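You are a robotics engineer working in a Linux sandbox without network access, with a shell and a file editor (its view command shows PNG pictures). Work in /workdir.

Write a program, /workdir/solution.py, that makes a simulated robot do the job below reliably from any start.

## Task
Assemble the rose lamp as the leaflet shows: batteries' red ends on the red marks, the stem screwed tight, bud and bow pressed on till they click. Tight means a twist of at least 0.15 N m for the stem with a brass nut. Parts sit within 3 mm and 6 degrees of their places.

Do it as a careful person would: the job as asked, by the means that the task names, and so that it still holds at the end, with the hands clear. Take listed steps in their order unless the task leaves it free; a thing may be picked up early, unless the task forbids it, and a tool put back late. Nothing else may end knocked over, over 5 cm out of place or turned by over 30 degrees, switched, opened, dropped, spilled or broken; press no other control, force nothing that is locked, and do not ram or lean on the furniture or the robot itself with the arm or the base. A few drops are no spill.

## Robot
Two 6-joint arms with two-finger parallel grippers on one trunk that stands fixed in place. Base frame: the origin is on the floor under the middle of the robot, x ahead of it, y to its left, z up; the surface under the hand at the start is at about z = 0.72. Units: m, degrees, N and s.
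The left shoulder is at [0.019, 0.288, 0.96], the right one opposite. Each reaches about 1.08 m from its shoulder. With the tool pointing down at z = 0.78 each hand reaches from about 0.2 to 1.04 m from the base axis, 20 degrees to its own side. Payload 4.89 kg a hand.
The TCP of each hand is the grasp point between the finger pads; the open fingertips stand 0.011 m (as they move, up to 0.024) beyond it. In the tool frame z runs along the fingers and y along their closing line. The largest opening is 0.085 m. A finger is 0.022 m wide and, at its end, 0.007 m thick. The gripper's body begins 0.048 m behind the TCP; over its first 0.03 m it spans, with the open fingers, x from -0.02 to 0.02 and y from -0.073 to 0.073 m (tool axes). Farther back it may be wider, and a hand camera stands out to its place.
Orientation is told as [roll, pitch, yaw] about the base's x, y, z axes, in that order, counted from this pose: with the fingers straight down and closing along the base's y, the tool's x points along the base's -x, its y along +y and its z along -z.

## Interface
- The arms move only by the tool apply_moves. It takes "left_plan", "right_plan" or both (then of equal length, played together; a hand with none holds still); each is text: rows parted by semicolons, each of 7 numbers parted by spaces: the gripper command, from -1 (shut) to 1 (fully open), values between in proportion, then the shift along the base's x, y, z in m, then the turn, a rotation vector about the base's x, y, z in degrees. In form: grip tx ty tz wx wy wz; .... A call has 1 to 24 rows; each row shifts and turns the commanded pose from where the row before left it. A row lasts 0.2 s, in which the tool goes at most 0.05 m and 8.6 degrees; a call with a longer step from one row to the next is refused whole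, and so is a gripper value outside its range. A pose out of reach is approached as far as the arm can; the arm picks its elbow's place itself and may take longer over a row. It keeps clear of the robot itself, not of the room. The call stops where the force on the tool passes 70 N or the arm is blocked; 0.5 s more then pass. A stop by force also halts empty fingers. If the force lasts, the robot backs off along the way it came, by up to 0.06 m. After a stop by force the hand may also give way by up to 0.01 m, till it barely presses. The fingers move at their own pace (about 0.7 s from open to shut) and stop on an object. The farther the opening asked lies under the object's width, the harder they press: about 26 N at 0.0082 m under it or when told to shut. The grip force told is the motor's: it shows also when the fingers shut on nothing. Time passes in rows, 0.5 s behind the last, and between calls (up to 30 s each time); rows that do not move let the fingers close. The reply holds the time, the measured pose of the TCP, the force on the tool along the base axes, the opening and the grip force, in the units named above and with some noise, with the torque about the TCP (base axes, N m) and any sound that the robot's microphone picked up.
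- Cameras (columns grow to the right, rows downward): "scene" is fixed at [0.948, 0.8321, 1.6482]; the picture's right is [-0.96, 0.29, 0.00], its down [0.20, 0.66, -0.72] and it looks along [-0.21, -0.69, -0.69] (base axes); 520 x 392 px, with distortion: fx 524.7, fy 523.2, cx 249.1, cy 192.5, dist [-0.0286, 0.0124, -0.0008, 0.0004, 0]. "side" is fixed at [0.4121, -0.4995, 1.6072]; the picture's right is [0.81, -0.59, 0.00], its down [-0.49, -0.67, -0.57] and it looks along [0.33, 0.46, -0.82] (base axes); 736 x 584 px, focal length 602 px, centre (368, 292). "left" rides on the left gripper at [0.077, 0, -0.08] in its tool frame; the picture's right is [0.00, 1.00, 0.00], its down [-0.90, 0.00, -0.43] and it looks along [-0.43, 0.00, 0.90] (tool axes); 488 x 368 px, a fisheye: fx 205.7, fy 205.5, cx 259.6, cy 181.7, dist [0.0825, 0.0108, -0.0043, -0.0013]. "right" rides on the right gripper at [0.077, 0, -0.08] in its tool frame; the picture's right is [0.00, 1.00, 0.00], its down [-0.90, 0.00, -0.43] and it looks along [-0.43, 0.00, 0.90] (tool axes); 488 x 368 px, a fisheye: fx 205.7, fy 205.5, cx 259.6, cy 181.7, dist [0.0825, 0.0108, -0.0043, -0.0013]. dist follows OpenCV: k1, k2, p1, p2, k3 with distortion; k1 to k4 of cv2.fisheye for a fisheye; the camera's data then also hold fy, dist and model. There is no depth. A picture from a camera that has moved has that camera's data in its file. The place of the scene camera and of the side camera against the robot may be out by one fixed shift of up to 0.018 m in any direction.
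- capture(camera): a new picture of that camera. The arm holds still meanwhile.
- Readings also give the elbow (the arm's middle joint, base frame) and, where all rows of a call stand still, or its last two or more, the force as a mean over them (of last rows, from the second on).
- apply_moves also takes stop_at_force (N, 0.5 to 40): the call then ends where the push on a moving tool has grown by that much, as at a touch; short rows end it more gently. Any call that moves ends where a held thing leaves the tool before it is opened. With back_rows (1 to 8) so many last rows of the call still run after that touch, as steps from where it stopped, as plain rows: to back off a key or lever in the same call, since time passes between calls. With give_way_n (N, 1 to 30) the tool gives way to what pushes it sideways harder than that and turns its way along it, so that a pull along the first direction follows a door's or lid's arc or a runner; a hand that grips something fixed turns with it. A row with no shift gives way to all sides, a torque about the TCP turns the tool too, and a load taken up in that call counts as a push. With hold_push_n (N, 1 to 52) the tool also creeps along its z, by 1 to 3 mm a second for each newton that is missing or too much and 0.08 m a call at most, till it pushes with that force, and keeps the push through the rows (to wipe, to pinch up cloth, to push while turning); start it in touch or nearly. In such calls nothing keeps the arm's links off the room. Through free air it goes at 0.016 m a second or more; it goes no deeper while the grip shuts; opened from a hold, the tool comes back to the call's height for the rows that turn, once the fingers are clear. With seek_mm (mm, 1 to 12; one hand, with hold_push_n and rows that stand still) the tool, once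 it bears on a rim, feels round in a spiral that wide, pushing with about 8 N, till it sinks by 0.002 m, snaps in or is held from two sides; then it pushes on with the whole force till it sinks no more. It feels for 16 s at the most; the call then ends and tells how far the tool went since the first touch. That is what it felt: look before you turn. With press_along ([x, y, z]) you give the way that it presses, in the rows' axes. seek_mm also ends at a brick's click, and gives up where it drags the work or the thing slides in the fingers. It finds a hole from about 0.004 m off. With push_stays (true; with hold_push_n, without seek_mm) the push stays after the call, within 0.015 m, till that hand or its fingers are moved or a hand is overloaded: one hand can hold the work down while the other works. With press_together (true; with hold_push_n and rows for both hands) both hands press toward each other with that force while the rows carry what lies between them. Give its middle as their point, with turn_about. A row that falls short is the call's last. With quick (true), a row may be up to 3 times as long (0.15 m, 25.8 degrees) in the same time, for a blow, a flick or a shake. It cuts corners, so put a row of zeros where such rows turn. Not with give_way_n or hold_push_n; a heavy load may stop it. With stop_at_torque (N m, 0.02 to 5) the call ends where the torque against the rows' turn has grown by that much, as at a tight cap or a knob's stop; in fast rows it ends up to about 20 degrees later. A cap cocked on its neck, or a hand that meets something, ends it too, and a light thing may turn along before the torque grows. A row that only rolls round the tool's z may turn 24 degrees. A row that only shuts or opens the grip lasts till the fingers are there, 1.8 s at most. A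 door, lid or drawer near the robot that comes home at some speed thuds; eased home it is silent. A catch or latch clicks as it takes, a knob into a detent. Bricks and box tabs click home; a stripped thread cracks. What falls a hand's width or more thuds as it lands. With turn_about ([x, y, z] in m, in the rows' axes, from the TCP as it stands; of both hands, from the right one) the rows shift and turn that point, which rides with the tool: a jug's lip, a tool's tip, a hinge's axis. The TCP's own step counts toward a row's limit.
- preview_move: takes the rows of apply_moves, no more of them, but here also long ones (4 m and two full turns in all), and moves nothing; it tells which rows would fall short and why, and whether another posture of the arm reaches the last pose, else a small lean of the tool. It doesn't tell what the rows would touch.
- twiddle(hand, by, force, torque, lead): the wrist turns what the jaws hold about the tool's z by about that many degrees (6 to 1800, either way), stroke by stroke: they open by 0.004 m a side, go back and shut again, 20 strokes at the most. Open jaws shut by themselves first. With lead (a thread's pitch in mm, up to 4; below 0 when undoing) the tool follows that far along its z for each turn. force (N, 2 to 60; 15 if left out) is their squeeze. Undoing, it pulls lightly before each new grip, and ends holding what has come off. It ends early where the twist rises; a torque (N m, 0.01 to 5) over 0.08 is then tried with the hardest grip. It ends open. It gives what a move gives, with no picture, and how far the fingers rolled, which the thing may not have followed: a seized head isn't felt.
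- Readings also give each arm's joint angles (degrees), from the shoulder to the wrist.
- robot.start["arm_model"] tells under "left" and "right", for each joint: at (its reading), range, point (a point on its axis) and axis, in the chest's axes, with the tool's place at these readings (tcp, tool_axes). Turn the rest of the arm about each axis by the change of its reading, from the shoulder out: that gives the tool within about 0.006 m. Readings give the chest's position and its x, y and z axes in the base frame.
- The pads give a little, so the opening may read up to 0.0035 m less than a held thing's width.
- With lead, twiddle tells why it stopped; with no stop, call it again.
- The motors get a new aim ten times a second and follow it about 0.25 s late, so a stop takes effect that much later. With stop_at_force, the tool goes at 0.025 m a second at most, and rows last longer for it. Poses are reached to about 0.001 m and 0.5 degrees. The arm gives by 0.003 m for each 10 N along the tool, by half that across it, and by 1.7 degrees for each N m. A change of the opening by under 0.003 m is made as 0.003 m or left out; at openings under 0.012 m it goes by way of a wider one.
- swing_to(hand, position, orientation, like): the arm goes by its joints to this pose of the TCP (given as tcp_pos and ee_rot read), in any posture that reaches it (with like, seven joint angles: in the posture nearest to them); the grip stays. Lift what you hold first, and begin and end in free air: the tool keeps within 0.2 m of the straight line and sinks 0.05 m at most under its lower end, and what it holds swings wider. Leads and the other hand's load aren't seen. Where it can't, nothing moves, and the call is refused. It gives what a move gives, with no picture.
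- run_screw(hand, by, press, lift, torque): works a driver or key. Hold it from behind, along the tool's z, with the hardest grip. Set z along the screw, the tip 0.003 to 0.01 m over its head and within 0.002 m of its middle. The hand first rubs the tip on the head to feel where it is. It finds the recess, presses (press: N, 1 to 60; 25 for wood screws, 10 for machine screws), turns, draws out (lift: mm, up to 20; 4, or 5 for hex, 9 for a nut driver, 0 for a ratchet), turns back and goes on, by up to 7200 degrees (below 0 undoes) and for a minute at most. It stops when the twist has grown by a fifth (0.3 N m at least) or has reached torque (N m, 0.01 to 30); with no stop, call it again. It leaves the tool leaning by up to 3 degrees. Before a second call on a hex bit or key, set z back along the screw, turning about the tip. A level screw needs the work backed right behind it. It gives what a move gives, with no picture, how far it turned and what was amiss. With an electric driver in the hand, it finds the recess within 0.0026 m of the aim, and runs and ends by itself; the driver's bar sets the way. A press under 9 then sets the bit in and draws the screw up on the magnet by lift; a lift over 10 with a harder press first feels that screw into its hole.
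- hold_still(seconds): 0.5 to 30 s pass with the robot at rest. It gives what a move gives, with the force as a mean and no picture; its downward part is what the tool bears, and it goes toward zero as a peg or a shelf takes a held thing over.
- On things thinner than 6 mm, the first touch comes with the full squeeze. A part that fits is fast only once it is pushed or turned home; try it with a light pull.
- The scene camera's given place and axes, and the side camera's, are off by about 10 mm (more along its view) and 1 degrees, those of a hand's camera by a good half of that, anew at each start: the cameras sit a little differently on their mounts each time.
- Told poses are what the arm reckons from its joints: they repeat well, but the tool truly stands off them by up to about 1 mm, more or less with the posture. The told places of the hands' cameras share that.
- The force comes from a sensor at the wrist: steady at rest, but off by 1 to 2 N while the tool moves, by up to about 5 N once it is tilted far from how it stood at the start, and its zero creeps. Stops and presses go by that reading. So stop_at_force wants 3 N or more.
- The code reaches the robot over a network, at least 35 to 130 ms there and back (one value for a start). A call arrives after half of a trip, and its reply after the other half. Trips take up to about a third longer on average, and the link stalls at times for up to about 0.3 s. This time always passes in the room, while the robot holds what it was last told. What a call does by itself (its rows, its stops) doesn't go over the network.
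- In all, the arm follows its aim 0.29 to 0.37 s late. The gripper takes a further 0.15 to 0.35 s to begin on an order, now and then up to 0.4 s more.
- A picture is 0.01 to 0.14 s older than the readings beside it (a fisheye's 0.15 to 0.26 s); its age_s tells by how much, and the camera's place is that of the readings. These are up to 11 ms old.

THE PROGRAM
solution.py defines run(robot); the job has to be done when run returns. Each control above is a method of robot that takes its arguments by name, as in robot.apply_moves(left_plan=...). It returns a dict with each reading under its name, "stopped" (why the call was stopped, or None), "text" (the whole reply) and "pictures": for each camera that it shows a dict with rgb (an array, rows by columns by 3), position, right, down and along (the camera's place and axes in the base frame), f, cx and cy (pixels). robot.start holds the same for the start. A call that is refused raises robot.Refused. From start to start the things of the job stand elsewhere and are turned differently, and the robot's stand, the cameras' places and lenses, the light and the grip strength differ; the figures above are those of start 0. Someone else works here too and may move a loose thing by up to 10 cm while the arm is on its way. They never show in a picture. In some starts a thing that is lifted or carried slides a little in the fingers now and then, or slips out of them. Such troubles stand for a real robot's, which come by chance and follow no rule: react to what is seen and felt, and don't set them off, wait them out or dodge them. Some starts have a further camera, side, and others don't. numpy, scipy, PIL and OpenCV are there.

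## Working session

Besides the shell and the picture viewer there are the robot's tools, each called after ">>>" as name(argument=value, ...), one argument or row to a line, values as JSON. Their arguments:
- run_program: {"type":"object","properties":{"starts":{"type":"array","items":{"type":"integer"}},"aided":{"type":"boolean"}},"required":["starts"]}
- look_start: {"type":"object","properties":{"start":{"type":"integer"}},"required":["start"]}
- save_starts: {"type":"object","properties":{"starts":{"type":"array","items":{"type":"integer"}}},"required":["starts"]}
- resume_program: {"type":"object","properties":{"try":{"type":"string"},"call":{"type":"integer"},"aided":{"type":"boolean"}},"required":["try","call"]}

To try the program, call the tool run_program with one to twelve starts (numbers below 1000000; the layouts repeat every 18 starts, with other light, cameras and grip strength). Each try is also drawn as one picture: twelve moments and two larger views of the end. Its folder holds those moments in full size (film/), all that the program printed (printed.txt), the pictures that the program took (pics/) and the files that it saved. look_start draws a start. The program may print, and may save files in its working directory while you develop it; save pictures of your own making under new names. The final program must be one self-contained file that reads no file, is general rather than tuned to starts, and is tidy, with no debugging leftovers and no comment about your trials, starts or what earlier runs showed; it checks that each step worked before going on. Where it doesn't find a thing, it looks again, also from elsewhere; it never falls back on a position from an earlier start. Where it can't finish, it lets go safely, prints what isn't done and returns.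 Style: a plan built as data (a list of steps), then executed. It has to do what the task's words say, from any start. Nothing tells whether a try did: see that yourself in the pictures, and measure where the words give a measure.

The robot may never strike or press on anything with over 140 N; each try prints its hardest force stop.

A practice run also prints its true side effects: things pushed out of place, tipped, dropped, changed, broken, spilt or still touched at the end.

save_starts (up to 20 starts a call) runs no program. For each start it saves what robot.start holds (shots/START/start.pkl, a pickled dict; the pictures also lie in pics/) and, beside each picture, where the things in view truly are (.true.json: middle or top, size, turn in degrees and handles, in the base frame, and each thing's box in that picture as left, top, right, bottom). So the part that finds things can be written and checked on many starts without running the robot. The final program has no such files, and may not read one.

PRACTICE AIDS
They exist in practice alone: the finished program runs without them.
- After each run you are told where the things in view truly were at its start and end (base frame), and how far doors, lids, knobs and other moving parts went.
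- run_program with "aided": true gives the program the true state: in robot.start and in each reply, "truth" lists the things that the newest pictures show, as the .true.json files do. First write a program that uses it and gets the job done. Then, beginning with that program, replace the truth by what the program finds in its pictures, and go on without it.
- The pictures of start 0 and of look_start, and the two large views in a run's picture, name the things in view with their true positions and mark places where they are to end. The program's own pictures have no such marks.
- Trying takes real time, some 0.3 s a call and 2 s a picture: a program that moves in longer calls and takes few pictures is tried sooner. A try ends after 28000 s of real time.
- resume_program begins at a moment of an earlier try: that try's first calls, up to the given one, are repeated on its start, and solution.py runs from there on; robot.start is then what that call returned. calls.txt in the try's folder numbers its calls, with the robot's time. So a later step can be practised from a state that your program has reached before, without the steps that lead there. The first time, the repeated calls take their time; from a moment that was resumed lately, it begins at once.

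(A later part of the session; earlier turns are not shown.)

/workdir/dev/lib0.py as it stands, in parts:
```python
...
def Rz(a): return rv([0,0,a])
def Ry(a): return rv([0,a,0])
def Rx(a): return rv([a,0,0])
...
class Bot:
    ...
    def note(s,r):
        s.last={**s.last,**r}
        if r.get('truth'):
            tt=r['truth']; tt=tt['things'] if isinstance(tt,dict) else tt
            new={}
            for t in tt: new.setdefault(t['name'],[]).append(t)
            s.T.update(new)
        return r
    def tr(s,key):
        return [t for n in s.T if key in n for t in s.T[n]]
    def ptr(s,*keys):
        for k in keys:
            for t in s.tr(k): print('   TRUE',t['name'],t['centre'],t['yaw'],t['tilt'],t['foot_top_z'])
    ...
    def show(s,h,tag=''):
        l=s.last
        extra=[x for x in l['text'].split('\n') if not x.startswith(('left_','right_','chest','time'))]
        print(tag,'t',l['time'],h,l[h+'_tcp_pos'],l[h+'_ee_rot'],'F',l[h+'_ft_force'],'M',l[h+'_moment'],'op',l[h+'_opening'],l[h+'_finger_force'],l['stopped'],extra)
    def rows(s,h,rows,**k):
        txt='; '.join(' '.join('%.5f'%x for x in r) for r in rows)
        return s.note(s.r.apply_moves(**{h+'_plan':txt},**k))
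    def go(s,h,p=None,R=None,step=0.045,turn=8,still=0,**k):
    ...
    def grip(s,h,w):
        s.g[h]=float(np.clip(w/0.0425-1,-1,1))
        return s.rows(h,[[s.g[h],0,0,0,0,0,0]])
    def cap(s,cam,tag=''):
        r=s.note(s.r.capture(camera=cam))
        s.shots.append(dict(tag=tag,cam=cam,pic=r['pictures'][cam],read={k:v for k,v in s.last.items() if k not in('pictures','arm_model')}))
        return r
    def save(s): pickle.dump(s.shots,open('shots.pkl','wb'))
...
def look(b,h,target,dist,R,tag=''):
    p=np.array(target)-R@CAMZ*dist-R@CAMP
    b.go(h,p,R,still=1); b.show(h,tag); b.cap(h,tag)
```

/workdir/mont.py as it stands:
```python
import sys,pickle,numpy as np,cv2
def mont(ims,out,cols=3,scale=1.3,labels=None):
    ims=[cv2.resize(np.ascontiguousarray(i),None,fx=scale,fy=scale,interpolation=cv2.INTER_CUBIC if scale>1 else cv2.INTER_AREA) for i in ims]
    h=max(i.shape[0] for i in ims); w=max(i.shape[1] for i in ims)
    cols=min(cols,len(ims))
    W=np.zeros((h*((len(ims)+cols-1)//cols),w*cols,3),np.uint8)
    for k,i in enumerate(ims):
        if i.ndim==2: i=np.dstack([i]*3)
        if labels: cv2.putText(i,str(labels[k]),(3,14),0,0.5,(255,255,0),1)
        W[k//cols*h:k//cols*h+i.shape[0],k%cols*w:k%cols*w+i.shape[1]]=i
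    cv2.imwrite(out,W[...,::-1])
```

View /workdir/v/a.png

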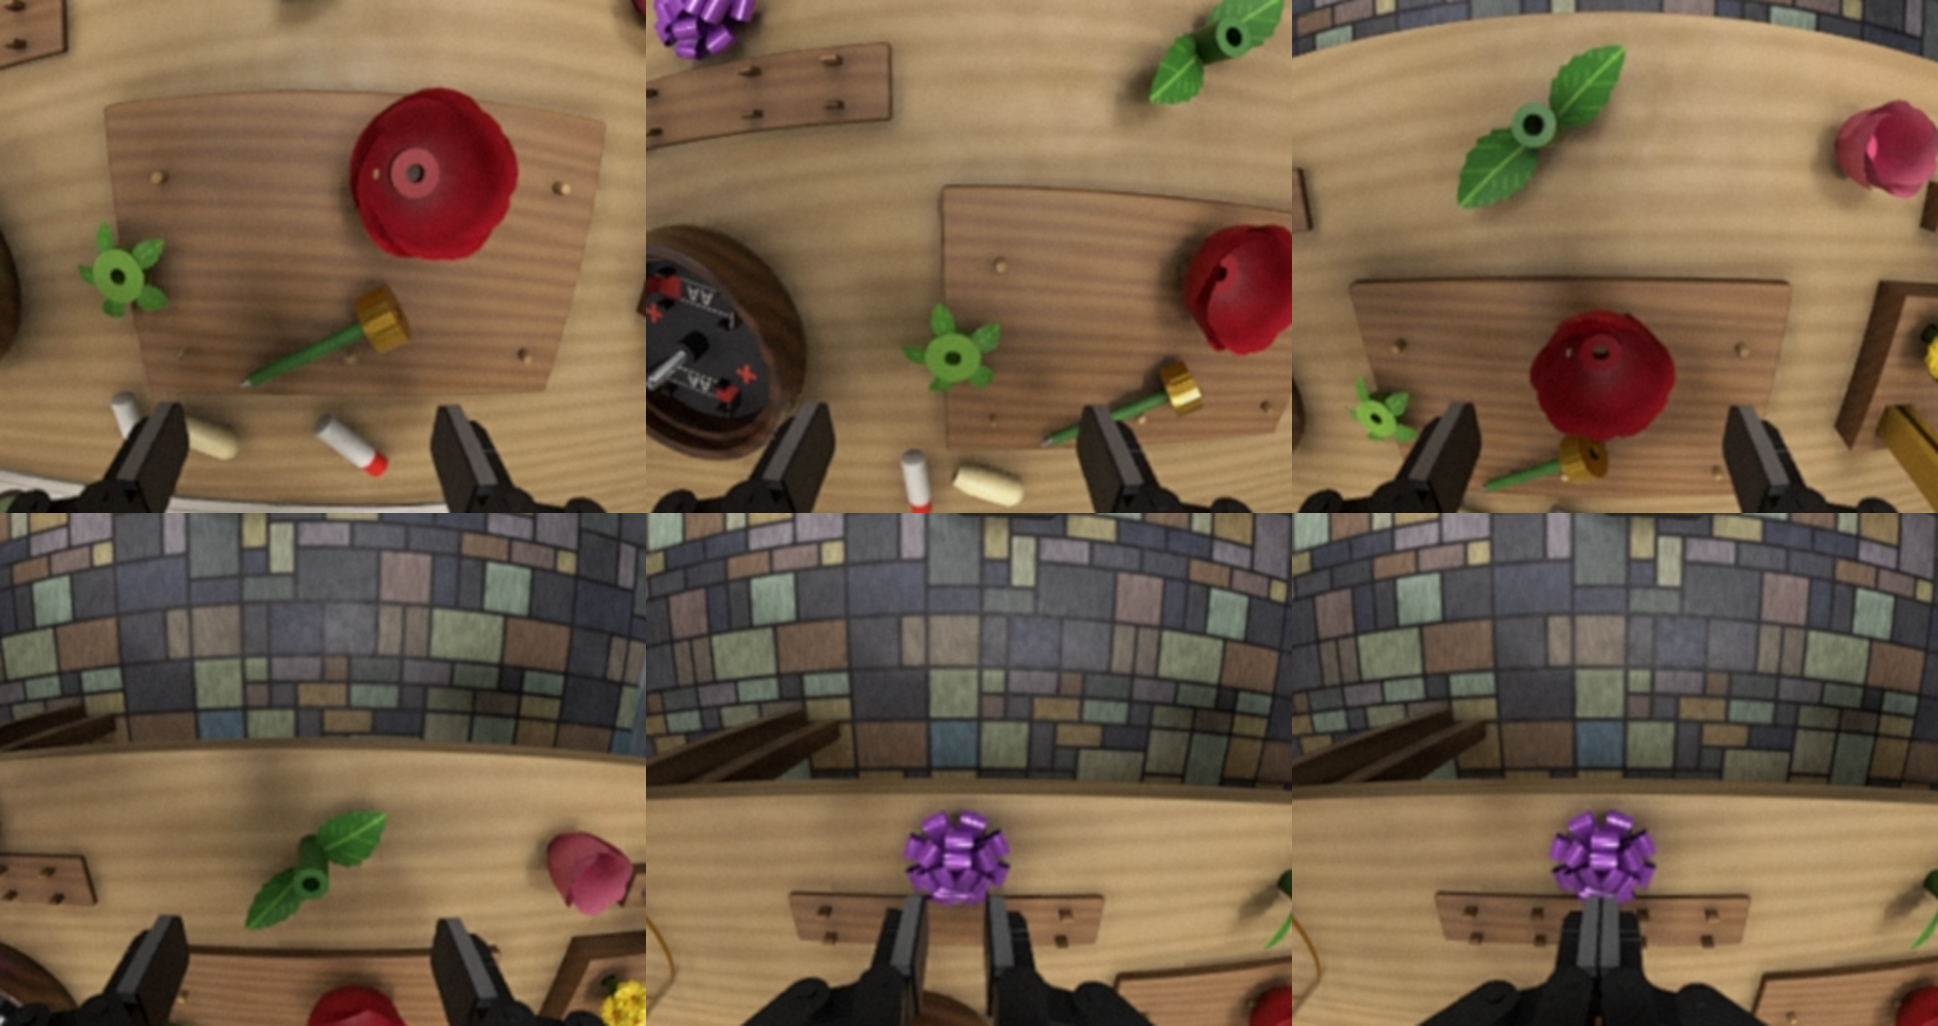

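```bash
cd /workdir && cat > dev/cal.py <<'E'
import numpy as np, cv2, pickle, itertools, time
from scipy.spatial.transform import Rotation as Rot
from scipy.optimize import least_squares
DOWN=np.diag([-1.,1.,-1.])
def rays(p,uv,df=0,dc=(0,0),dk=0):
    x=(uv[:,0]-p['cx']-dc[0])/(p['f']*(1+df)); y=(uv[:,1]-p['cy']-dc[1])/(p['fy']*(1+df))
    r=np.hypot(x,y)+1e-12; k=np.array(p['dist'])+[dk,0,0,0]; t=r.copy()
    for _ in range(6):
        t2=t*t; t-=(t*(1+t2*(k[0]+t2*(k[1]+t2*(k[2]+t2*k[3]))))-r)/(1+t2*(3*k[0]+t2*(5*k[1]+t2*(7*k[2]+t2*9*k[3]))))
    return np.c_[x/r*np.sin(t),y/r*np.sin(t),np.cos(t)]
def campose(p):
    R=np.c_[p['right'],p['down'],p['along']]; u,_,v=np.linalg.svd(R); return np.array(p['position']),u@v
def toolpose(s):
    h=s['cam']; return np.array(s['read'][h+'_tcp_pos']),Rot.from_euler('xyz',s['read'][h+'_ee_rot'],degrees=True).as_matrix()@DOWN
def feats(p):
    g=cv2.cvtColor(p['rgb'],cv2.COLOR_RGB2GRAY)
    m=np.zeros(g.shape,np.uint8); cv2.circle(m,(int(p['cx']),int(p['cy'])),238,255,-1)
    dark=cv2.morphologyEx((g<32).astype(np.uint8),cv2.MORPH_OPEN,np.ones((7,7))); dark[:195]=0
    m[cv2.dilate(dark,np.ones((21,21)))>0]=0
    k,d=cv2.SIFT_create(contrastThreshold=0.02,enable_precise_upscale=True).detectAndCompute(g,m)
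    ok=[i for i,x in enumerate(k) if x.size<9]
    return np.array([k[i].pt for i in ok]),d[ok]
def matches(S):
    F=[feats(s['pic']) for s in S]; M=[]
    for i,j in itertools.combinations(range(len(S)),2):
        mm=[a for a,b in cv2.BFMatcher().knnMatch(F[i][1],F[j][1],2) if a.distance<0.72*b.distance]
        if np.linalg.norm(S[i]['pic']['position']-S[j]['pic']['position'])<0.02: continue
        M+=[(i,j,*F[i][0][a.queryIdx],*F[j][0][a.trainIdx]) for a in mm]
    return np.array(M)
def solve(S,M,intr=False):
    P=np.array([campose(s['pic'])[0] for s in S]); R=np.array([campose(s['pic'])[1] for s in S]); p=S[0]['pic']
    def res(x,M):
        I,J=M[:,0].astype(int),M[:,1].astype(int)
        k=dict(df=x[6]/100,dc=x[7:9],dk=x[9]/100) if intr else {}
        Rc=R@Rot.from_rotvec(x[3:6],degrees=True).as_matrix(); Pc=P+R@x[:3]/1000
        a=np.einsum('nij,nj->ni',Rc[I],rays(p,M[:,2:4],**k)); b=np.einsum('nij,nj->ni',Rc[J],rays(p,M[:,4:6],**k))
        t=Pc[J]-Pc[I]; na=np.cross(t,a); nb=np.cross(t,b)
        return 206*(na*b).sum(1)/np.sqrt((na**2).sum(1)+(nb**2).sum(1))
    x=np.zeros(10 if intr else 6)
    for th,fs in ((15,2),(3,0.5),(1,0.25)):
        Mi=M[abs(res(x,M))<th]; o=least_squares(res,x,args=(Mi,),loss='cauchy',f_scale=fs); x=o.x
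    r=res(x,Mi); sd=np.sqrt(np.diag(np.linalg.inv(o.jac.T@o.jac)))*r.std()
    return x,sd,len(Mi),r.std()
if __name__=='__main__':
    np.set_printoptions(precision=3,suppress=True,linewidth=150)
    S=[s for s in pickle.load(open('runs/002_start13/shots.pkl','rb')) if s['cam']=='right'][:17]
    for s in S[::3]:
        P,R=campose(s['pic']); p,T=toolpose(s); print(T.T@(P-p)*1000,Rot.from_matrix(T.T@R).as_rotvec(degrees=True))
    t=time.time(); M=matches(S); print(len(M),time.time()-t)
    print(solve(S,M)); print(solve(S,M,True))
    for sub in ([0,1,2,3,4,5,6,8],[7,8,9,10],[7,8,9,10,0,2]):
        print(sub,solve(S,M[np.isin(M[:,0],sub)&np.isin(M[:,1],sub)]))
E
python3 dev/cal.py
```

```text
[ 77.164  -0.607 -77.733] [-20.074 -19.903  88.374]
[ 77.383  -0.609 -77.702] [-20.125 -20.002  88.326]
[ 77.399  -0.662 -77.742] [-19.999 -19.988  88.314]
[ 77.708  -0.534 -77.701] [-20.033 -19.915  88.317]
[ 77.659  -0.8   -77.744] [-20.004 -20.009  88.329]
[ 77.163  -0.571 -77.934] [-19.997 -19.905  88.347]
6204 1.3067455291748047
(array([  5.382,  -1.336, -16.477,  -0.119,  -0.005,  -0.515]), array([0.104, 0.155, 0.177, 0.023, 0.023, 0.009]), 3778, np.float64(0.32424295806945297))
(array([  5.702,  -1.609, -17.317,   0.036,   0.242,  -0.522,   0.432,   1.243,  -0.824,  -0.12 ]), array([0.153, 0.179, 0.309, 0.045, 0.064, 0.009, 0.111, 0.336, 0.194, 0.071]), 3774, np.float64(0.3176341140471799))
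[0, 1, 2, 3, 4, 5, 6, 8] (array([ 10.288,   6.619, -25.212,   0.251,   0.036,  -0.577]), array([0.806, 1.178, 1.252, 0.056, 0.036, 0.012]), 1687, np.float64(0.31921238396607887))
[7, 8, 9, 10] (array([   4.094,   39.655, -103.531,    0.044,    0.349,   -0.467]), array([ 0.375, 36.958, 78.995,  0.134,  0.103,  0.142]), 155, np.float64(0.3533112360609327))
[7, 8, 9, 10, 0, 2] (array([  4.725,  -2.005, -15.75 ,  -0.173,   0.17 ,  -0.463]), array([0.235, 0.213, 0.285, 0.049, 0.064, 0.035]), 346, np.float64(0.33179700123456846))
```

```bash
cd /workdir && cat >> dev/cal.py <<'E'
class View:
    def __init__(s,p,x=np.zeros(6)):
        P,R=campose(p); s.p=p; s.rgb=p['rgb']; s.P=P+R@x[:3]/1000; s.R=R@Rot.from_rotvec(x[3:6],degrees=True).as_matrix()
    def rays(s,uv): return rays(s.p,np.array(uv,float).reshape(-1,2))@s.R.T
    def proj(s,X):
        c=(np.asarray(X)-s.P)@s.R; r=np.hypot(c[...,0],c[...,1])+1e-12; t=np.arctan2(r,c[...,2]); k=s.p['dist']; t2=t*t
        d=t*(1+t2*(k[0]+t2*(k[1]+t2*(k[2]+t2*k[3]))))/r
        return np.stack([s.p['cx']+s.p['f']*c[...,0]*d,s.p['cy']+s.p['fy']*c[...,1]*d],-1)
    def plane(s,c,u,v,half,res):
        a=np.arange(-half,half+res/2,res); X=np.array(c)+a[None,:,None]*np.array(u)+a[:,None,None]*np.array(v)
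        m=s.proj(X).astype(np.float32); return cv2.remap(s.rgb,m[...,0],m[...,1],cv2.INTER_CUBIC)
def grid(im,half,res,step=0.01):
    im=im.copy(); o=im.copy(); n=int(half/step+1e-6)
    for k in range(-n,n+1):
        i=int(round((k*step+half)/res)); c=(0,255,255) if k else (255,0,255)
        cv2.line(o,(i,0),(i,9999),c,1); cv2.line(o,(0,i),(9999,i),c,1)
    return cv2.addWeighted(im,0.7,o,0.3,0)
E
python3 -c "
import sys; sys.path.insert(0,'dev')
from cal import *; from mont import mont
S=[s for s in pickle.load(open('runs/002_start13/shots.pkl','rb'))]
x=np.array([5.382,-1.336,-16.477,-0.119,-0.005,-0.515])
a=np.radians(-109); u=np.array([np.cos(a),np.sin(a),0]); v=np.array([np.sin(a),-np.cos(a),0])
ims=[grid(View(S[i]['pic'],x).plane([0.786,-0.118,z],u,v,0.07,0.00022),0.07,0.00022) for z in (0.726,0.752) for i in (10,8,9)]
mont(ims,'v/a.png',3,1)
for i,w,z in ((21,0.0425,0.011),(26,0,0.024)):
    p,T=toolpose(S[i]); print(View(S[i]['pic'],x).proj(p+np.array([[0.011,-w,z],[0.011,w,z]])@T.T))
"
```

```text
[[184.77182747 216.78211315]
 [319.52344521 218.52876901]]
[[252.13136149 207.14635692]
 [252.13136149 207.14635692]]
```

View /workdir/v/a.png

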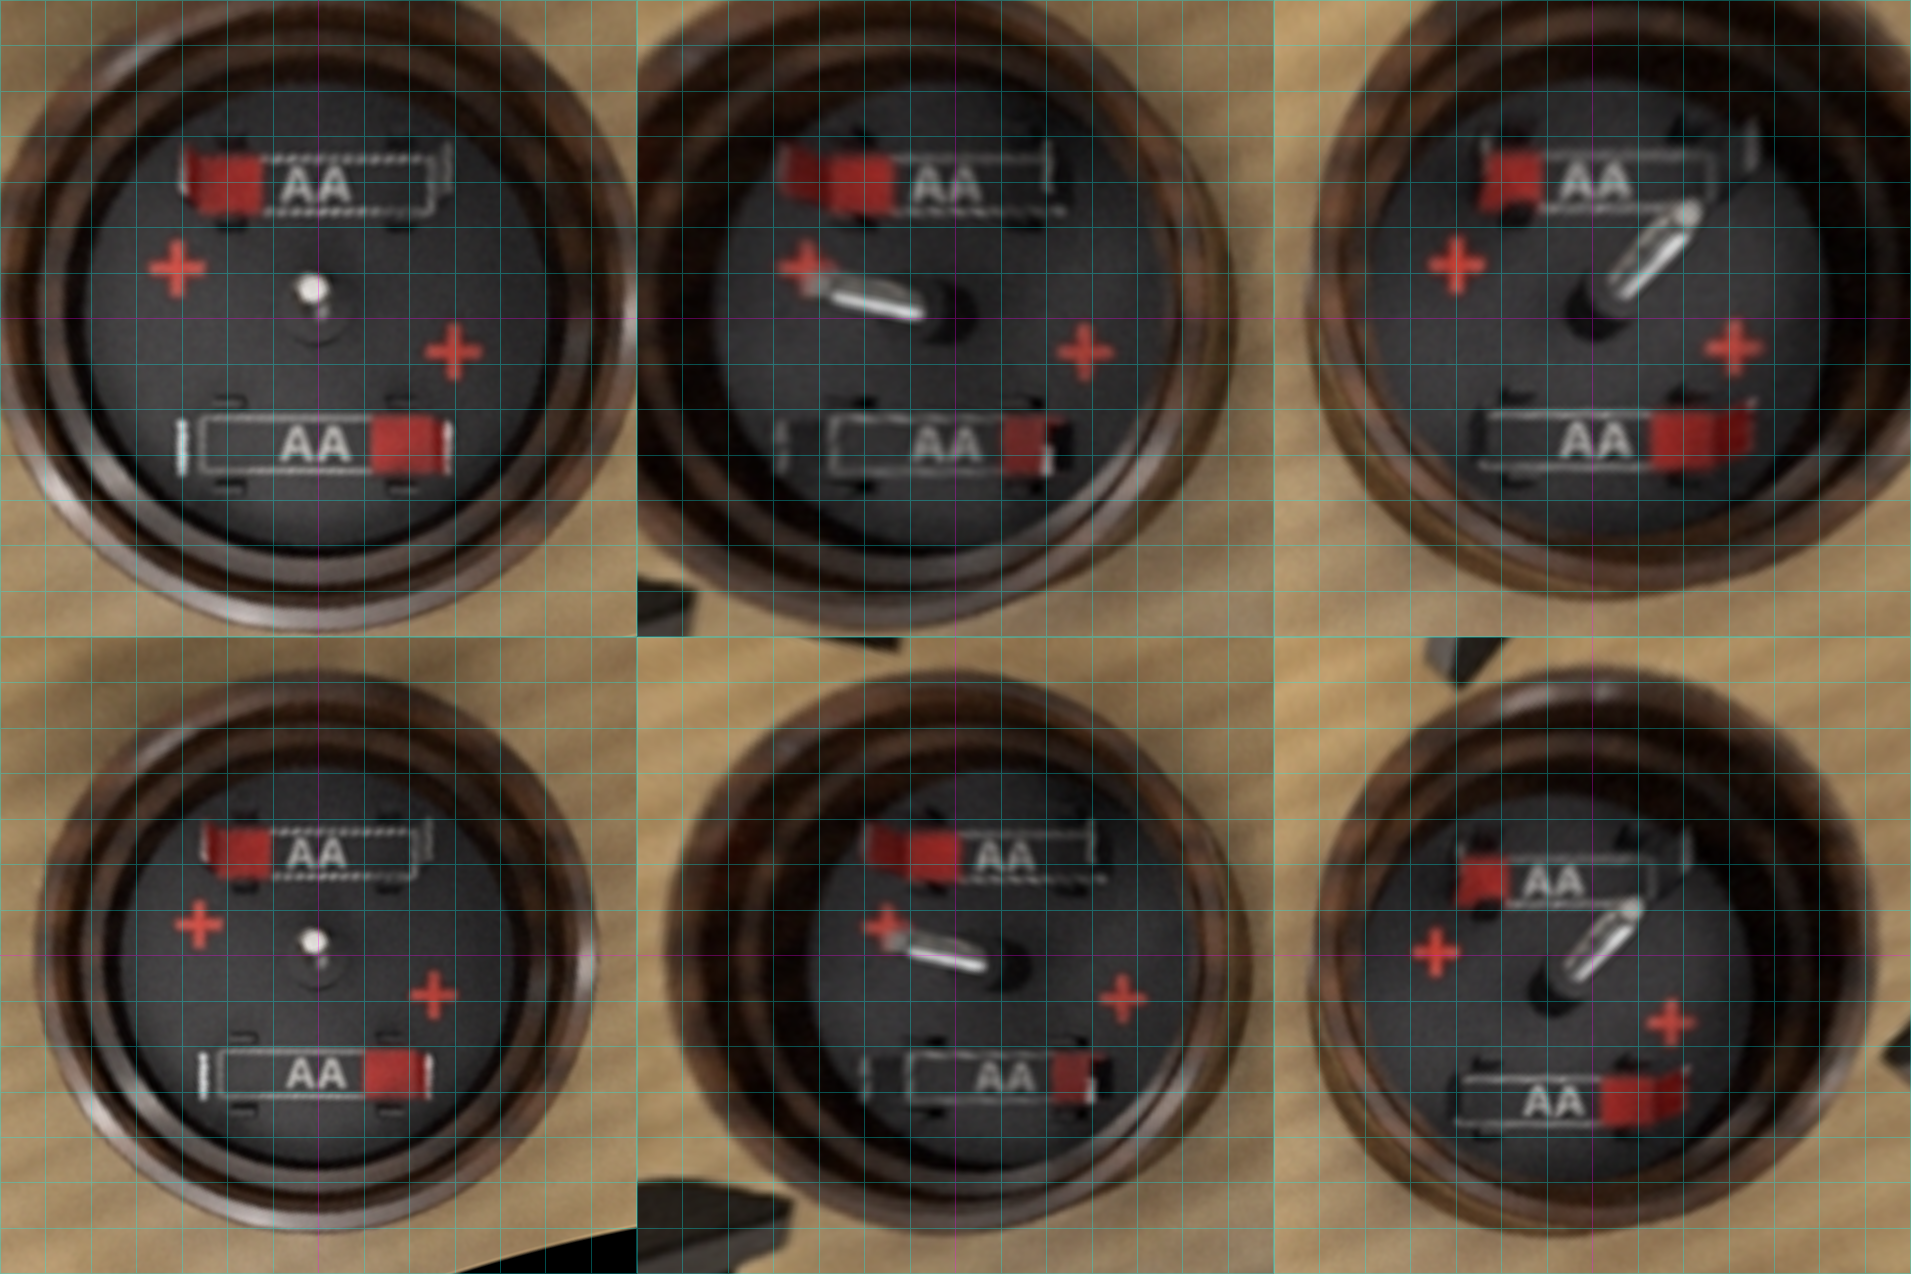

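```bash
cd /workdir && sed -i "s/'chest','time'))\]/'chest','time')) and 'joints allow' not in x]/" dev/lib0.py && sed -i "s/b.go(h,p,R,still=1); b.show(h,tag)/b.go(h,p,R,still=3); b.show(h,tag)/" dev/lib0.py && cat > dev/e2.py <<'E'
def wrap(a): return (a+180)%360-180
def run(robot):
    b=Bot(robot); h='right'
    b.go('left',[0.5,0.35,1.03])
    B=b.tr('lamp base')[0]; base=np.array(B['centre']); base[2]=0.72
    b.go(h,[0.7,-0.08,1.0])
    tg=base+[-0.06,0.03,0]
    for R,d in ((DOWN,0.3),(Ry(25)@DOWN,0.25),(Ry(-25)@DOWN,0.25),(Rx(30)@DOWN,0.25),(Rx(-30)@DOWN,0.25),(Rz(60)@DOWN,0.25),(Rz(120)@DOWN,0.25),(Rz(60)@Rx(25)@DOWN,0.2),(Rz(-60)@DOWN,0.2),(Rz(-120)@DOWN,0.2),(Rz(-170)@DOWN,0.2),(Rz(-90)@Ry(25)@DOWN,0.2),(DOWN,0.2)):
        look(b,h,tg,d,R,'cal')
    b.grip(h,0); b.cap(h,'shut')
    b.go(h,[0.70,0.03,0.755],DOWN)
    b.by(h,[0,0,-0.02],step=0.001,stop_at_force=4); b.show(h,'touch')
    b.note(robot.hold_still(seconds=0.5)); b.show(h,'hold')
    for i in range(4):
        b.rows(h,[[-1,0,0,0.0005,0,0,0]]+[[-1,0,0,0,0,0,0]]*2); b.show(h,'up')
    b.by(h,[0,0,0.08])
    for k,t in enumerate(b.tr('battery')):
        c=np.array(t['centre']); ya=t['yaw']; flip=abs(wrap(ya))>90; ty=wrap(ya+180*flip)
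        b.grip(h,0.035)
        b.go(h,[c[0],c[1],0.82],Rz(ty)@DOWN); b.go(h,[c[0],c[1],0.7455],Rz(ty)@DOWN,still=2); b.show(h,'pre'); b.cap(h,'bat pre')
        b.grip(h,0); b.show(h,'grip'); b.by(h,[0,0,0.08],still=2); b.cap(h,'bat held'); b.show(h,'held'); b.ptr('battery')
        by=B['yaw']+180*k; a=np.radians(by); q=base+0.029*np.array([np.sin(a),-np.cos(a),0])
        R=Rz(wrap(by+180*flip))@DOWN
        b.go(h,q+[0,0,0.10],R); b.go(h,q+[0,0,0.05],R,still=2); b.cap(h,'bat over'); b.show(h,'over'); b.ptr('battery')
        b.go(h,q+[0,0,0.027],R,step=0.001,stop_at_force=15); b.show(h,'down'); b.cap(h,'bat in'); b.cap('side','bat in'); b.ptr('battery','lamp base')
        b.grip(h,0.022); b.show(h,'open'); b.by(h,[0,0,0.08],still=2); b.cap(h,'bat left'); b.ptr('battery','lamp base')
    c=np.array(b.tr('cover')[0]['centre'])
    b.grip(h,0.05); b.go(h,[c[0],c[1],0.82],DOWN); b.go(h,[c[0],c[1],0.749],DOWN,still=2); b.cap(h,'cover pre')
    b.grip(h,0); b.show(h,'grip'); b.by(h,[0,0,0.07],still=2); b.cap(h,'cover held'); b.show(h,'held'); b.ptr('cover')
    b.go(h,base+[0,0,0.1],DOWN); b.go(h,base+[0,0,0.084],DOWN,still=2); b.cap(h,'cover over'); b.ptr('cover','lamp base')
    b.go(h,base+[0,0,0.04],DOWN,step=0.002,stop_at_force=6); b.show(h,'down'); b.cap(h,'cover in'); b.ptr('cover','lamp base')
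    b.save()
E
cat dev/lib0.py dev/e2.py > solution.py
```

```text
(no output)
```

>>> run_program(
  starts=[2],
  aided=true,
)

```text
start 2: the program ran to its end; ended at 124 s after 82 calls; force stops 0; side effects: rl cover is still touched; picture: runs/003_start2/film.png
truly, at the start (base frame, m): round lamp base middle [0.818, -0.086, 0.745], turned -92.0 degrees; white battery with a red end middle [0.751, -0.229, 0.727], turned 37.0 degrees; white battery with a red end middle [0.628, 0.011, 0.727], turned -11.0 degrees; moss green cover middle [0.861, -0.225, 0.729], turned 90.0 degrees; sleeve with two leaves middle [0.797, 0.04, 0.747], turned 160.0 degrees; pale green calyx middle [0.628, -0.048, 0.728], turned 7.0 degrees; wide red petal cup middle [0.739, 0.145, 0.747], turned -42.0 degrees; narrow pink petal cup middle [0.896, 0.141, 0.739], turned -63.0 degrees; clear dome middle [0.709, -0.353, 0.813], turned 159.0 degrees; stem with a brass nut middle [0.84, 0.244, 0.729], turned -100.0 degrees; cream light bud middle [0.669, 0.09, 0.729], turned -161.0 degrees; purple rosette bow middle [0.902, -0.354, 0.732], turned -80.0 degrees; gold grooved post middle [0.785, 0.305, 0.812], turned -180.0 degrees; yellow posy middle [0.73, 0.305, 0.754], turned -90.0 degrees; white name card middle [0.67, 0.345, 0.745], turned -90.0 degrees; gold grooved post middle [0.785, 0.385, 0.812], turned -180.0 degrees
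truly, at the end (base frame, m): round lamp base middle [0.634, 0.039, 0.755], turned -11.0 degrees; white battery with a red end middle [0.846, -0.087, 0.727], turned 88.0 degrees; white battery with a red end middle [0.629, 0.013, 0.727], turned -11.0 degrees; moss green cover middle [0.818, -0.086, 0.742], turned 90.0 degrees; sleeve with two leaves middle [0.797, 0.04, 0.747], turned 160.0 degrees; pale green calyx middle [0.628, -0.048, 0.728], turned 7.0 degrees; wide red petal cup middle [0.739, 0.145, 0.747], turned -42.0 degrees; narrow pink petal cup middle [0.896, 0.141, 0.739], turned -63.0 degrees; clear dome middle [0.709, -0.353, 0.813], turned 159.0 degrees; stem with a brass nut middle [0.84, 0.244, 0.729], turned -100.0 degrees; cream light bud middle [0.69, 0.169, 0.729], turned 87.0 degrees; purple rosette bow middle [0.902, -0.354, 0.732], turned -80.0 degrees; rose lamp leaflet middle [1.034, -0.01, 0.853], turned -90.0 degrees; white name card middle [0.67, 0.345, 0.745], turned -90.0 degrees; yellow posy middle [0.73, 0.385, 0.754], turned -90.0 degrees; yellow posy middle [0.73, 0.305, 0.754], turned -90.0 degrees
ry with a red end [0.785, -0.086, 0.803] -93.0 16 [0.794, 0.811]
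   TRUE white battery with a red end [0.628, 0.011, 0.727] -11.0 0 [0.72, 0.734]
   TRUE round lamp base [0.814, -0.087, 0.806] -93.0 12 [0.768, 0.844]
pre t 88.1 right [0.6311, 0.0173, 0.7718] [1.1, -0.4, -10.7] F [-3.5, 6.9, 50.8] M [0.34, 0.59, 0.03] op 0.0336 0.0 None []
grip t 90.0 right [0.6311, 0.0146, 0.7665] [1.0, -0.3, -10.5] F [-3.1, 2.4, 40.2] M [0.02, -0.07, 0.01] op 0.0141 26.8 None []
held t 91.6 right [0.6279, 0.0114, 0.8266] [0.1, 0.3, -10.6] F [0.2, -0.1, 0.1] M [0.0, 0.03, -0.02] op 0.0141 27.1 None ['taken']
   TRUE white battery with a red end [0.628, 0.011, 0.809] -11.0 3 [0.801, 0.816]
   TRUE white battery with a red end [0.629, 0.013, 0.727] -11.0 22 [0.718, 0.736]
over t 96.4 right [0.8466, -0.0869, 0.769] [0.1, 0.1, 88.0] F [0.8, -0.2, 0.2] M [0.01, 0.11, 0.0] op 0.0141 26.6 None ['taken']
   TRUE white battery with a red end [0.847, -0.087, 0.751] 88.0 3 [0.744, 0.759]
   TRUE white battery with a red end [0.629, 0.013, 0.727] -11.0 22 [0.718, 0.736]
down t 101.8 right [0.847, -0.0872, 0.7466] [0.1, 0.1, 88.0] F [0.7, 0.4, 0.5] M [-0.08, 0.1, 0.02] op 0.0141 27.0 None []
   TRUE white battery with a red end [0.847, -0.087, 0.729] 88.0 3 [0.721, 0.736]
   TRUE white battery with a red end [0.629, 0.013, 0.727] -11.0 22 [0.718, 0.736]
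   TRUE round lamp base [0.634, 0.039, 0.755] -11.0 10 [0.72, 0.79]
open t 103.2 right [0.8469, -0.0872, 0.7467] [0.1, 0.1, 88.0] F [0.5, 0.4, 0.4] M [-0.07, 0.08, 0.0] op 0.0227 0.0 None []
   TRUE white battery with a red end [0.846, -0.087, 0.727] 88.0 10 [0.719, 0.735]
   TRUE white battery with a red end [0.629, 0.013, 0.727] -11.0 22 [0.718, 0.736]
   TRUE round lamp base [0.634, 0.039, 0.755] -11.0 10 [0.72, 0.79]
grip t 112.1 right [0.8607, -0.2253, 0.7486] [-0.2, -0.1, 0.2] F [0.4, 0.7, 0.6] M [-0.11, 0.04, -0.01] op 0.028 26.7 None []
held t 113.6 right [0.8608, -0.2252, 0.8189] [-0.2, -0.1, 0.2] F [0.5, 0.3, 0.0] M [-0.05, 0.05, -0.03] op 0.028 26.5 None ['taken']
   TRUE moss green cover [0.861, -0.225, 0.799] 90.0 0 [0.79, 0.808]
   TRUE moss green cover [0.818, -0.086, 0.784] 90.0 0 [0.775, 0.794]
   TRUE round lamp base [0.634, 0.039, 0.755] -11.0 10 [0.72, 0.79]
down t 123.7 right [0.8177, -0.0854, 0.7621] [-0.1, -0.5, 0.2] F [0.7, 0.0, 2.9] M [-0.1, -0.02, 0.01] op 0.028 26.3 None []
   TRUE moss green cover [0.818, -0.086, 0.742] 90.0 2 [0.732, 0.753]
   TRUE round lamp base [0.634, 0.039, 0.755] -11.0 10 [0.72, 0.79]
```

```bash
cd /workdir && cut -c1-330 runs/003*/printed.txt | grep -v '^cal'; cat > sh.py <<'E'
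from mont import *
import glob
d=sorted(glob.glob(f'runs/{sys.argv[1]}*'))[-1]
S=pickle.load(open(d+'/shots.pkl','rb'))
idx=eval(sys.argv[2]) if len(sys.argv)>2 else range(len(S))
idx=[i for i in idx if i<len(S)]
crop=eval(sys.argv[3]) if len(sys.argv)>3 else (60,330,110,410)
sc=float(sys.argv[4]) if len(sys.argv)>4 else 1.3
ims=[S[i]['pic']['rgb'][crop[0]:crop[1],crop[2]:crop[3]] if S[i]['cam'] in('left','right') else cv2.resize(S[i]['pic']['rgb'],(crop[3]-crop[2],crop[1]-crop[0]),interpolation=cv2.INTER_AREA) for i in idx]
mont(ims,'v/a.png',int(1600/sc/(crop[3]-crop[2])),sc,[f"{i} {S[i]['tag']}" for i in idx])
E
python3 sh.py 003 'range(14,30)'
```

```text
touch t 48.0 right [0.6998, 0.0299, 0.744] [0.3, 0.1, -0.2] F [0.5, 0.3, 1.3] M [-0.07, 0.07, 0.0] op 0.0 22.1 stopped in row 15 (right hand): the force on the tool changed by as much as was asked; the commanded pose now lies on the row's line, as far along as the tool got ["stopped in row 15 (right hand): the force on the tool 
hold t 49.0 right [0.6998, 0.0298, 0.744] [0.3, 0.1, -0.2] F [0.7, 0.5, 1.1] M [-0.09, 0.08, 0.0] op 0.0 21.6 None []
up t 50.4 right [0.6998, 0.0298, 0.744] [0.3, 0.1, -0.2] F [0.9, 0.2, 0.8] M [-0.03, 0.11, 0.0] op 0.0 21.4 None []
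up t 51.7 right [0.6998, 0.0301, 0.745] [0.3, 0.1, -0.2] F [0.9, 0.4, 0.5] M [-0.06, 0.13, 0.0] op 0.0 21.6 None []
up t 53.0 right [0.6998, 0.0301, 0.7449] [0.3, 0.1, -0.2] F [1.3, 0.0, 0.8] M [-0.01, 0.17, 0.02] op 0.0 22.1 None []
up t 54.3 right [0.6999, 0.0299, 0.7462] [0.3, 0.1, -0.2] F [1.1, 0.8, 0.1] M [-0.11, 0.15, 0.0] op 0.0 21.9 None []
pre t 60.4 right [0.7509, -0.2286, 0.7457] [0.3, 0.0, 36.7] F [1.3, 0.1, 0.5] M [-0.02, 0.2, 0.02] op 0.0347 0.1 None []
grip t 62.0 right [0.7508, -0.2285, 0.7457] [0.3, 0.0, 36.8] F [1.1, 0.1, 0.4] M [-0.02, 0.15, 0.01] op 0.0141 27.5 None []
held t 63.5 right [0.7511, -0.2278, 0.8259] [0.3, 0.0, 36.7] F [0.6, 0.3, -0.5] M [-0.08, 0.1, -0.03] op 0.0141 26.9 None ['taken']
   TRUE white battery with a red end [0.751, -0.228, 0.807] 37.0 3 [0.8, 0.814]
   TRUE white battery with a red end [0.628, 0.011, 0.727] -11.0 0 [0.72, 0.734]
over t 69.2 right [0.7897, -0.0856, 0.7697] [0.0, -0.3, -91.8] F [0.9, 0.2, 0.7] M [-0.03, 0.13, 0.0] op 0.0141 26.5 None ['taken']
   TRUE white battery with a red end [0.79, -0.086, 0.751] -92.0 3 [0.744, 0.759]
   TRUE white battery with a red end [0.628, 0.011, 0.727] -11.0 0 [0.72, 0.734]
down t 74.5 right [0.7899, -0.0849, 0.7536] [0.4, 0.0, -92.2] F [-3.5, -0.6, 13.8] M [-0.04, 0.2, -0.04] op 0.0141 26.8 None []
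   TRUE white battery with a red end [0.79, -0.085, 0.735] -92.0 3 [0.728, 0.742]
   TRUE white battery with a red end [0.628, 0.011, 0.727] -11.0 0 [0.72, 0.734]
   TRUE round lamp base [0.818, -0.086, 0.745] -92.0 0 [0.72, 0.77]
open t 76.4 right [0.7899, -0.0849, 0.7546] [0.6, 0.1, -92.2] F [-1.4, 0.2, 3.0] M [0.04, 0.0, -0.01] op 0.0216 0.0 None []
   TRUE white battery with a red end [0.785, -0.086, 0.803] -93.0 16 [0.794, 0.811]
   TRUE white battery with a red end [0.628, 0.011, 0.727] -11.0 0 [0.72, 0.734]
   TRUE round lamp base [0.814, -0.087, 0.806] -93.0 12 [0.768, 0.844]
pre t 88.1 right [0.6311, 0.0173, 0.7718] [1.1, -0.4, -10.7] F [-3.5, 6.9, 50.8] M [0.34, 0.59, 0.03] op 0.0336 0.0 None []
grip t 90.0 right [0.6311, 0.0146, 0.7665] [1.0, -0.3, -10.5] F [-3.1, 2.4, 40.2] M [0.02, -0.07, 0.01] op 0.0141 26.8 None []
held t 91.6 right [0.6279, 0.0114, 0.8266] [0.1, 0.3, -10.6] F [0.2, -0.1, 0.1] M [0.0, 0.03, -0.02] op 0.0141 27.1 None ['taken']
   TRUE white battery with a red end [0.628, 0.011, 0.809] -11.0 3 [0.801, 0.816]
   TRUE white battery with a red end [0.629, 0.013, 0.727] -11.0 22 [0.718, 0.736]
over t 96.4 right [0.8466, -0.0869, 0.769] [0.1, 0.1, 88.0] F [0.8, -0.2, 0.2] M [0.01, 0.11, 0.0] op 0.0141 26.6 None ['taken']
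   TRUE white battery with a red end [0.847, -0.087, 0.751] 88.0 3 [0.744, 0.759]
   TRUE white battery with a red end [0.629, 0.013, 0.727] -11.0 22 [0.718, 0.736]
down t 101.8 right [0.847, -0.0872, 0.7466] [0.1, 0.1, 88.0] F [0.7, 0.4, 0.5] M [-0.08, 0.1, 0.02] op 0.0141 27.0 None []
   TRUE white battery with a red end [0.847, -0.087, 0.729] 88.0 3 [0.721, 0.736]
   TRUE white battery with a red end [0.629, 0.013, 0.727] -11.0 22 [0.718, 0.736]
   TRUE round lamp base [0.634, 0.039, 0.755] -11.0 10 [0.72, 0.79]
open t 103.2 right [0.8469, -0.0872, 0.7467] [0.1, 0.1, 88.0] F [0.5, 0.4, 0.4] M [-0.07, 0.08, 0.0] op 0.0227 0.0 None []
   TRUE white battery with a red end [0.846, -0.087, 0.727] 88.0 10 [0.719, 0.735]
   TRUE white battery with a red end [0.629, 0.013, 0.727] -11.0 22 [0.718, 0.736]
   TRUE round lamp base [0.634, 0.039, 0.755] -11.0 10 [0.72, 0.79]
grip t 112.1 right [0.8607, -0.2253, 0.7486] [-0.2, -0.1, 0.2] F [0.4, 0.7, 0.6] M [-0.11, 0.04, -0.01] op 0.028 26.7 None []
held t 113.6 right [0.8608, -0.2252, 0.8189] [-0.2, -0.1, 0.2] F [0.5, 0.3, 0.0] M [-0.05, 0.05, -0.03] op 0.028 26.5 None ['taken']
   TRUE moss green cover [0.861, -0.225, 0.799] 90.0 0 [0.79, 0.808]
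   TRUE moss green cover [0.818, -0.086, 0.784] 90.0 0 [0.775, 0.794]
   TRUE round lamp base [0.634, 0.039, 0.755] -11.0 10 [0.72, 0.79]
down t 123.7 right [0.8177, -0.0854, 0.7621] [-0.1, -0.5, 0.2] F [0.7, 0.0, 2.9] M [-0.1, -0.02, 0.01] op 0.028 26.3 None []
   TRUE moss green cover [0.818, -0.086, 0.742] 90.0 2 [0.732, 0.753]
   TRUE round lamp base [0.634, 0.039, 0.755] -11.0 10 [0.72, 0.79]
```

View /workdir/v/a.png

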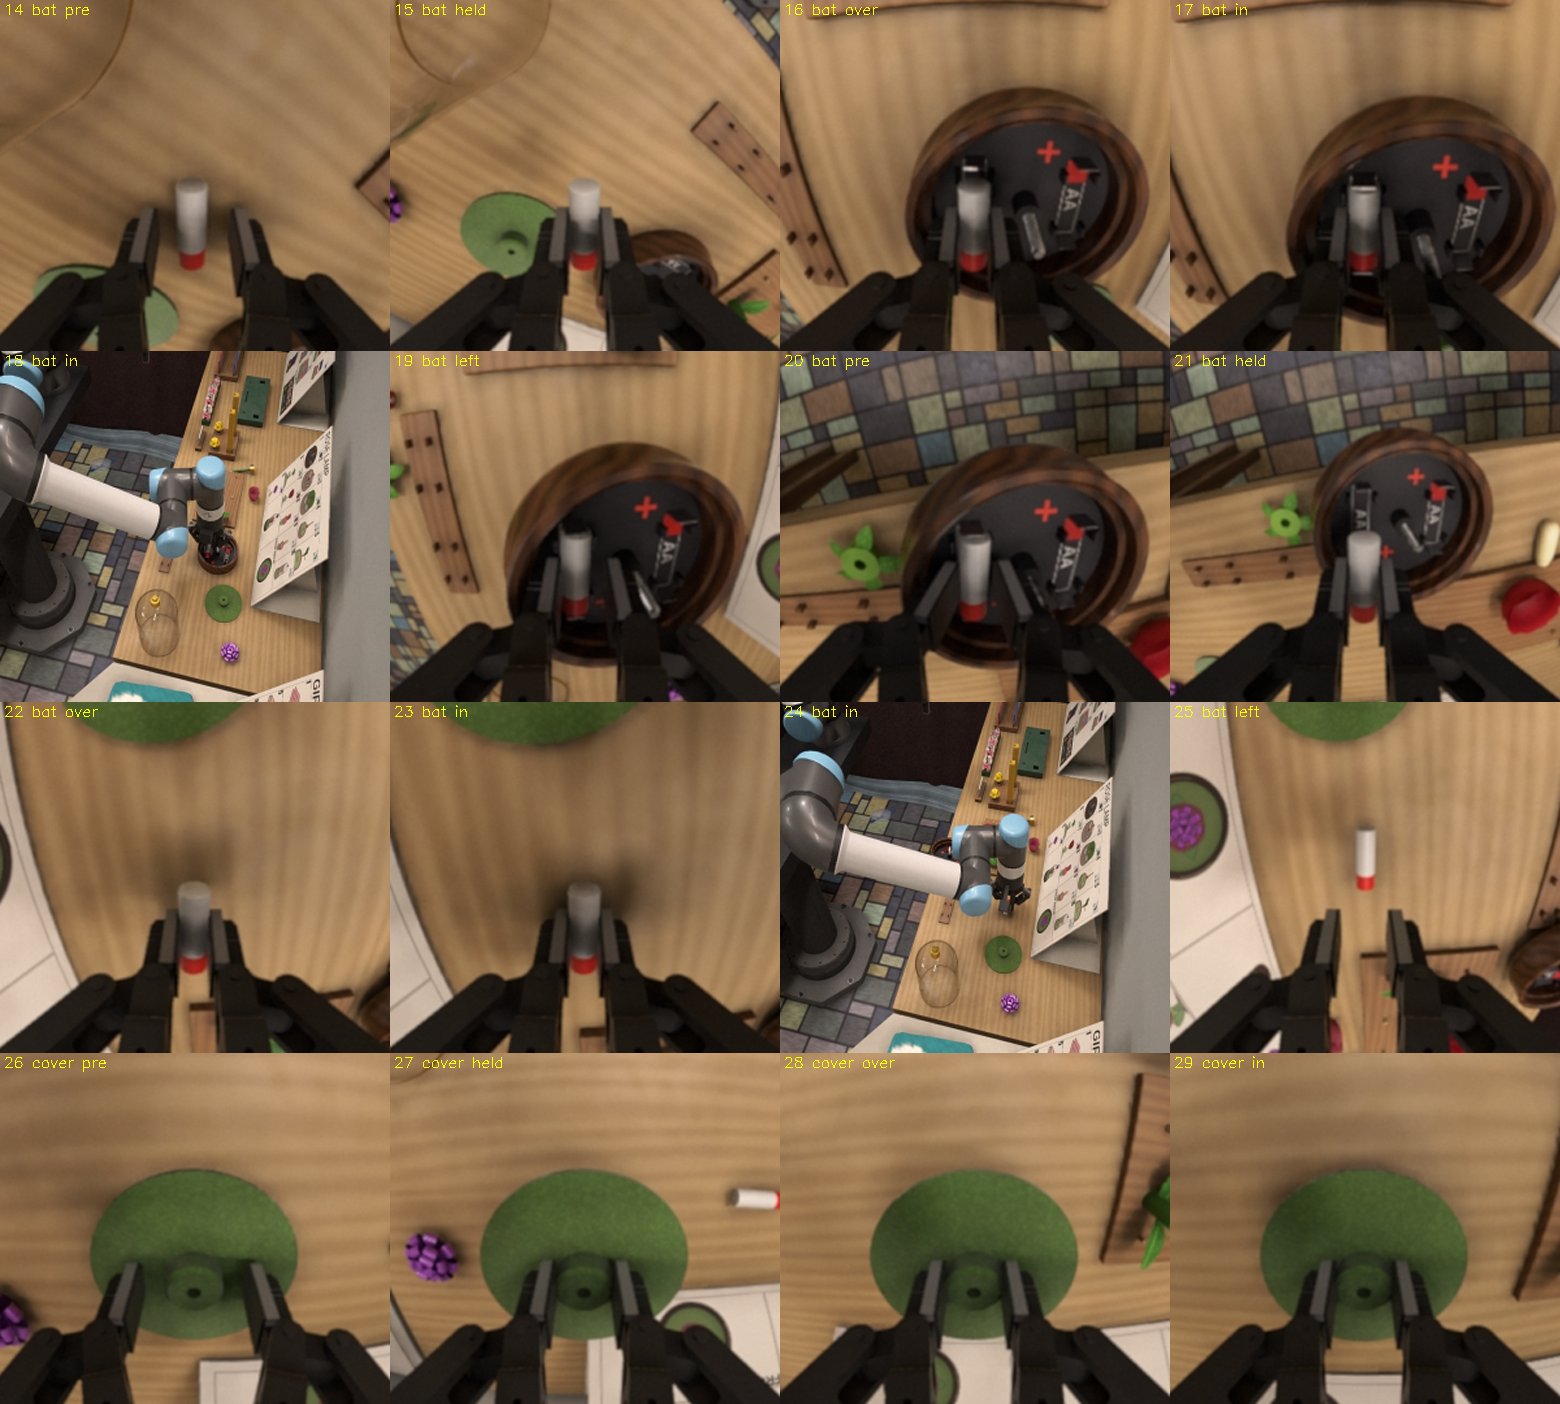

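```bash
cd /workdir && python3 -c "
import sys; sys.path.insert(0,'dev')
from cal import *; from mont import mont
np.set_printoptions(precision=3,suppress=True,linewidth=150)
S=[s for s in pickle.load(open('runs/003_start2/shots.pkl','rb'))]
C=S[:13]
for s in C:
    P,R=campose(s['pic']); p,T=toolpose(s); print(T.T@(P-p)*1000,Rot.from_matrix(T.T@R).as_rotvec(degrees=True),s['pic']['age_s'])
M=matches(C); print(solve(C,M)); print(solve(C,M,True))
for sub in ([0,1,2,3,4,5,8],[5,6,7,8,9,10,11,12],[0,1,2,3,4]):
    print(sub,solve(C,M[np.isin(M[:,0],sub)&np.isin(M[:,1],sub)]))
x=solve(C,M)[0]
ims=[]
S2=pickle.load(open('runs/002_start13/shots.pkl','rb'))
for s,x in ((S[0],x),(S[13],x),(S2[21],np.array([5.382,-1.336,-16.477,-0.119,-0.005,-0.515])),(S2[26],np.array([5.382,-1.336,-16.477,-0.119,-0.005,-0.515]))):
    p,T=toolpose(s); v=View(s['pic'],x); v.rgb=(255*(v.rgb/255)**0.5).astype(np.uint8)
    ims.append(grid(v.plane(p+T@[0.011,0,0],T[:,1],-T[:,2],0.07,0.0002),0.07,0.0002)[150:])
mont(ims,'v/a.png',2,1)
"
```

```text
[ 78.6  -0.5 -79.6] [-19.928 -20.059  88.31 ] 0.181
[ 78.219  -0.58  -79.986] [-19.891 -20.034  88.384] 0.204
[ 78.233  -0.404 -79.732] [-19.946 -20.001  88.296] 0.205
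[ 78.249  -0.758 -79.921] [-19.914 -19.975  88.313] 0.193
[ 78.336  -0.434 -79.57 ] [-19.999 -20.085  88.31 ] 0.19
[ 78.459  -0.564 -79.573] [-19.877 -19.999  88.365] 0.176
[ 78.503  -0.543 -79.564] [-20.003 -19.833  88.349] 0.197
[ 78.325  -0.456 -79.582] [-19.86  -19.94   88.405] 0.193
[ 78.47   -0.505 -79.828] [-20.078 -20.049  88.314] 0.177
[ 78.291  -0.404 -79.999] [-20.083 -20.04   88.319] 0.207
[ 78.423  -0.57  -79.598] [-20.102 -19.945  88.359] 0.206
[ 78.619  -0.515 -79.602] [-20.082 -20.066  88.349] 0.202
[ 78.502  -0.47  -79.899] [-19.939 -20.015  88.34 ] 0.198
(array([-0.075, -5.454, -3.403, -0.214,  0.439, -0.469]), array([0.043, 0.066, 0.389, 0.009, 0.007, 0.015]), 2484, np.float64(0.27991393539774545))
(array([-0.302, -5.673, -3.979, -0.085,  0.175, -0.501,  0.006, -1.128, -0.556,  0.005]), array([0.052, 0.069, 0.436, 0.028, 0.027, 0.014, 0.089, 0.116, 0.108, 0.052]), 2483, np.float64(0.26739980767139837))
[0, 1, 2, 3, 4, 5, 8] (array([ 0.008, -5.661, -5.481, -0.248,  0.429, -0.411]), array([0.126, 0.128, 0.832, 0.013, 0.015, 0.016]), 867, np.float64(0.26365663374677856))
[5, 6, 7, 8, 9, 10, 11, 12] (array([-0.171, -5.358, -1.657, -0.167,  0.458, -0.534]), array([0.053, 0.083, 0.508, 0.011, 0.009, 0.021]), 1043, np.float64(0.2519277402263895))
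[0, 1, 2, 3, 4] (array([ 1.013, -5.558, -6.704, -0.209,  0.403, -0.429]), array([0.427, 0.464, 1.161, 0.05 , 0.083, 0.038]), 424, np.float64(0.2546794683353222))
```

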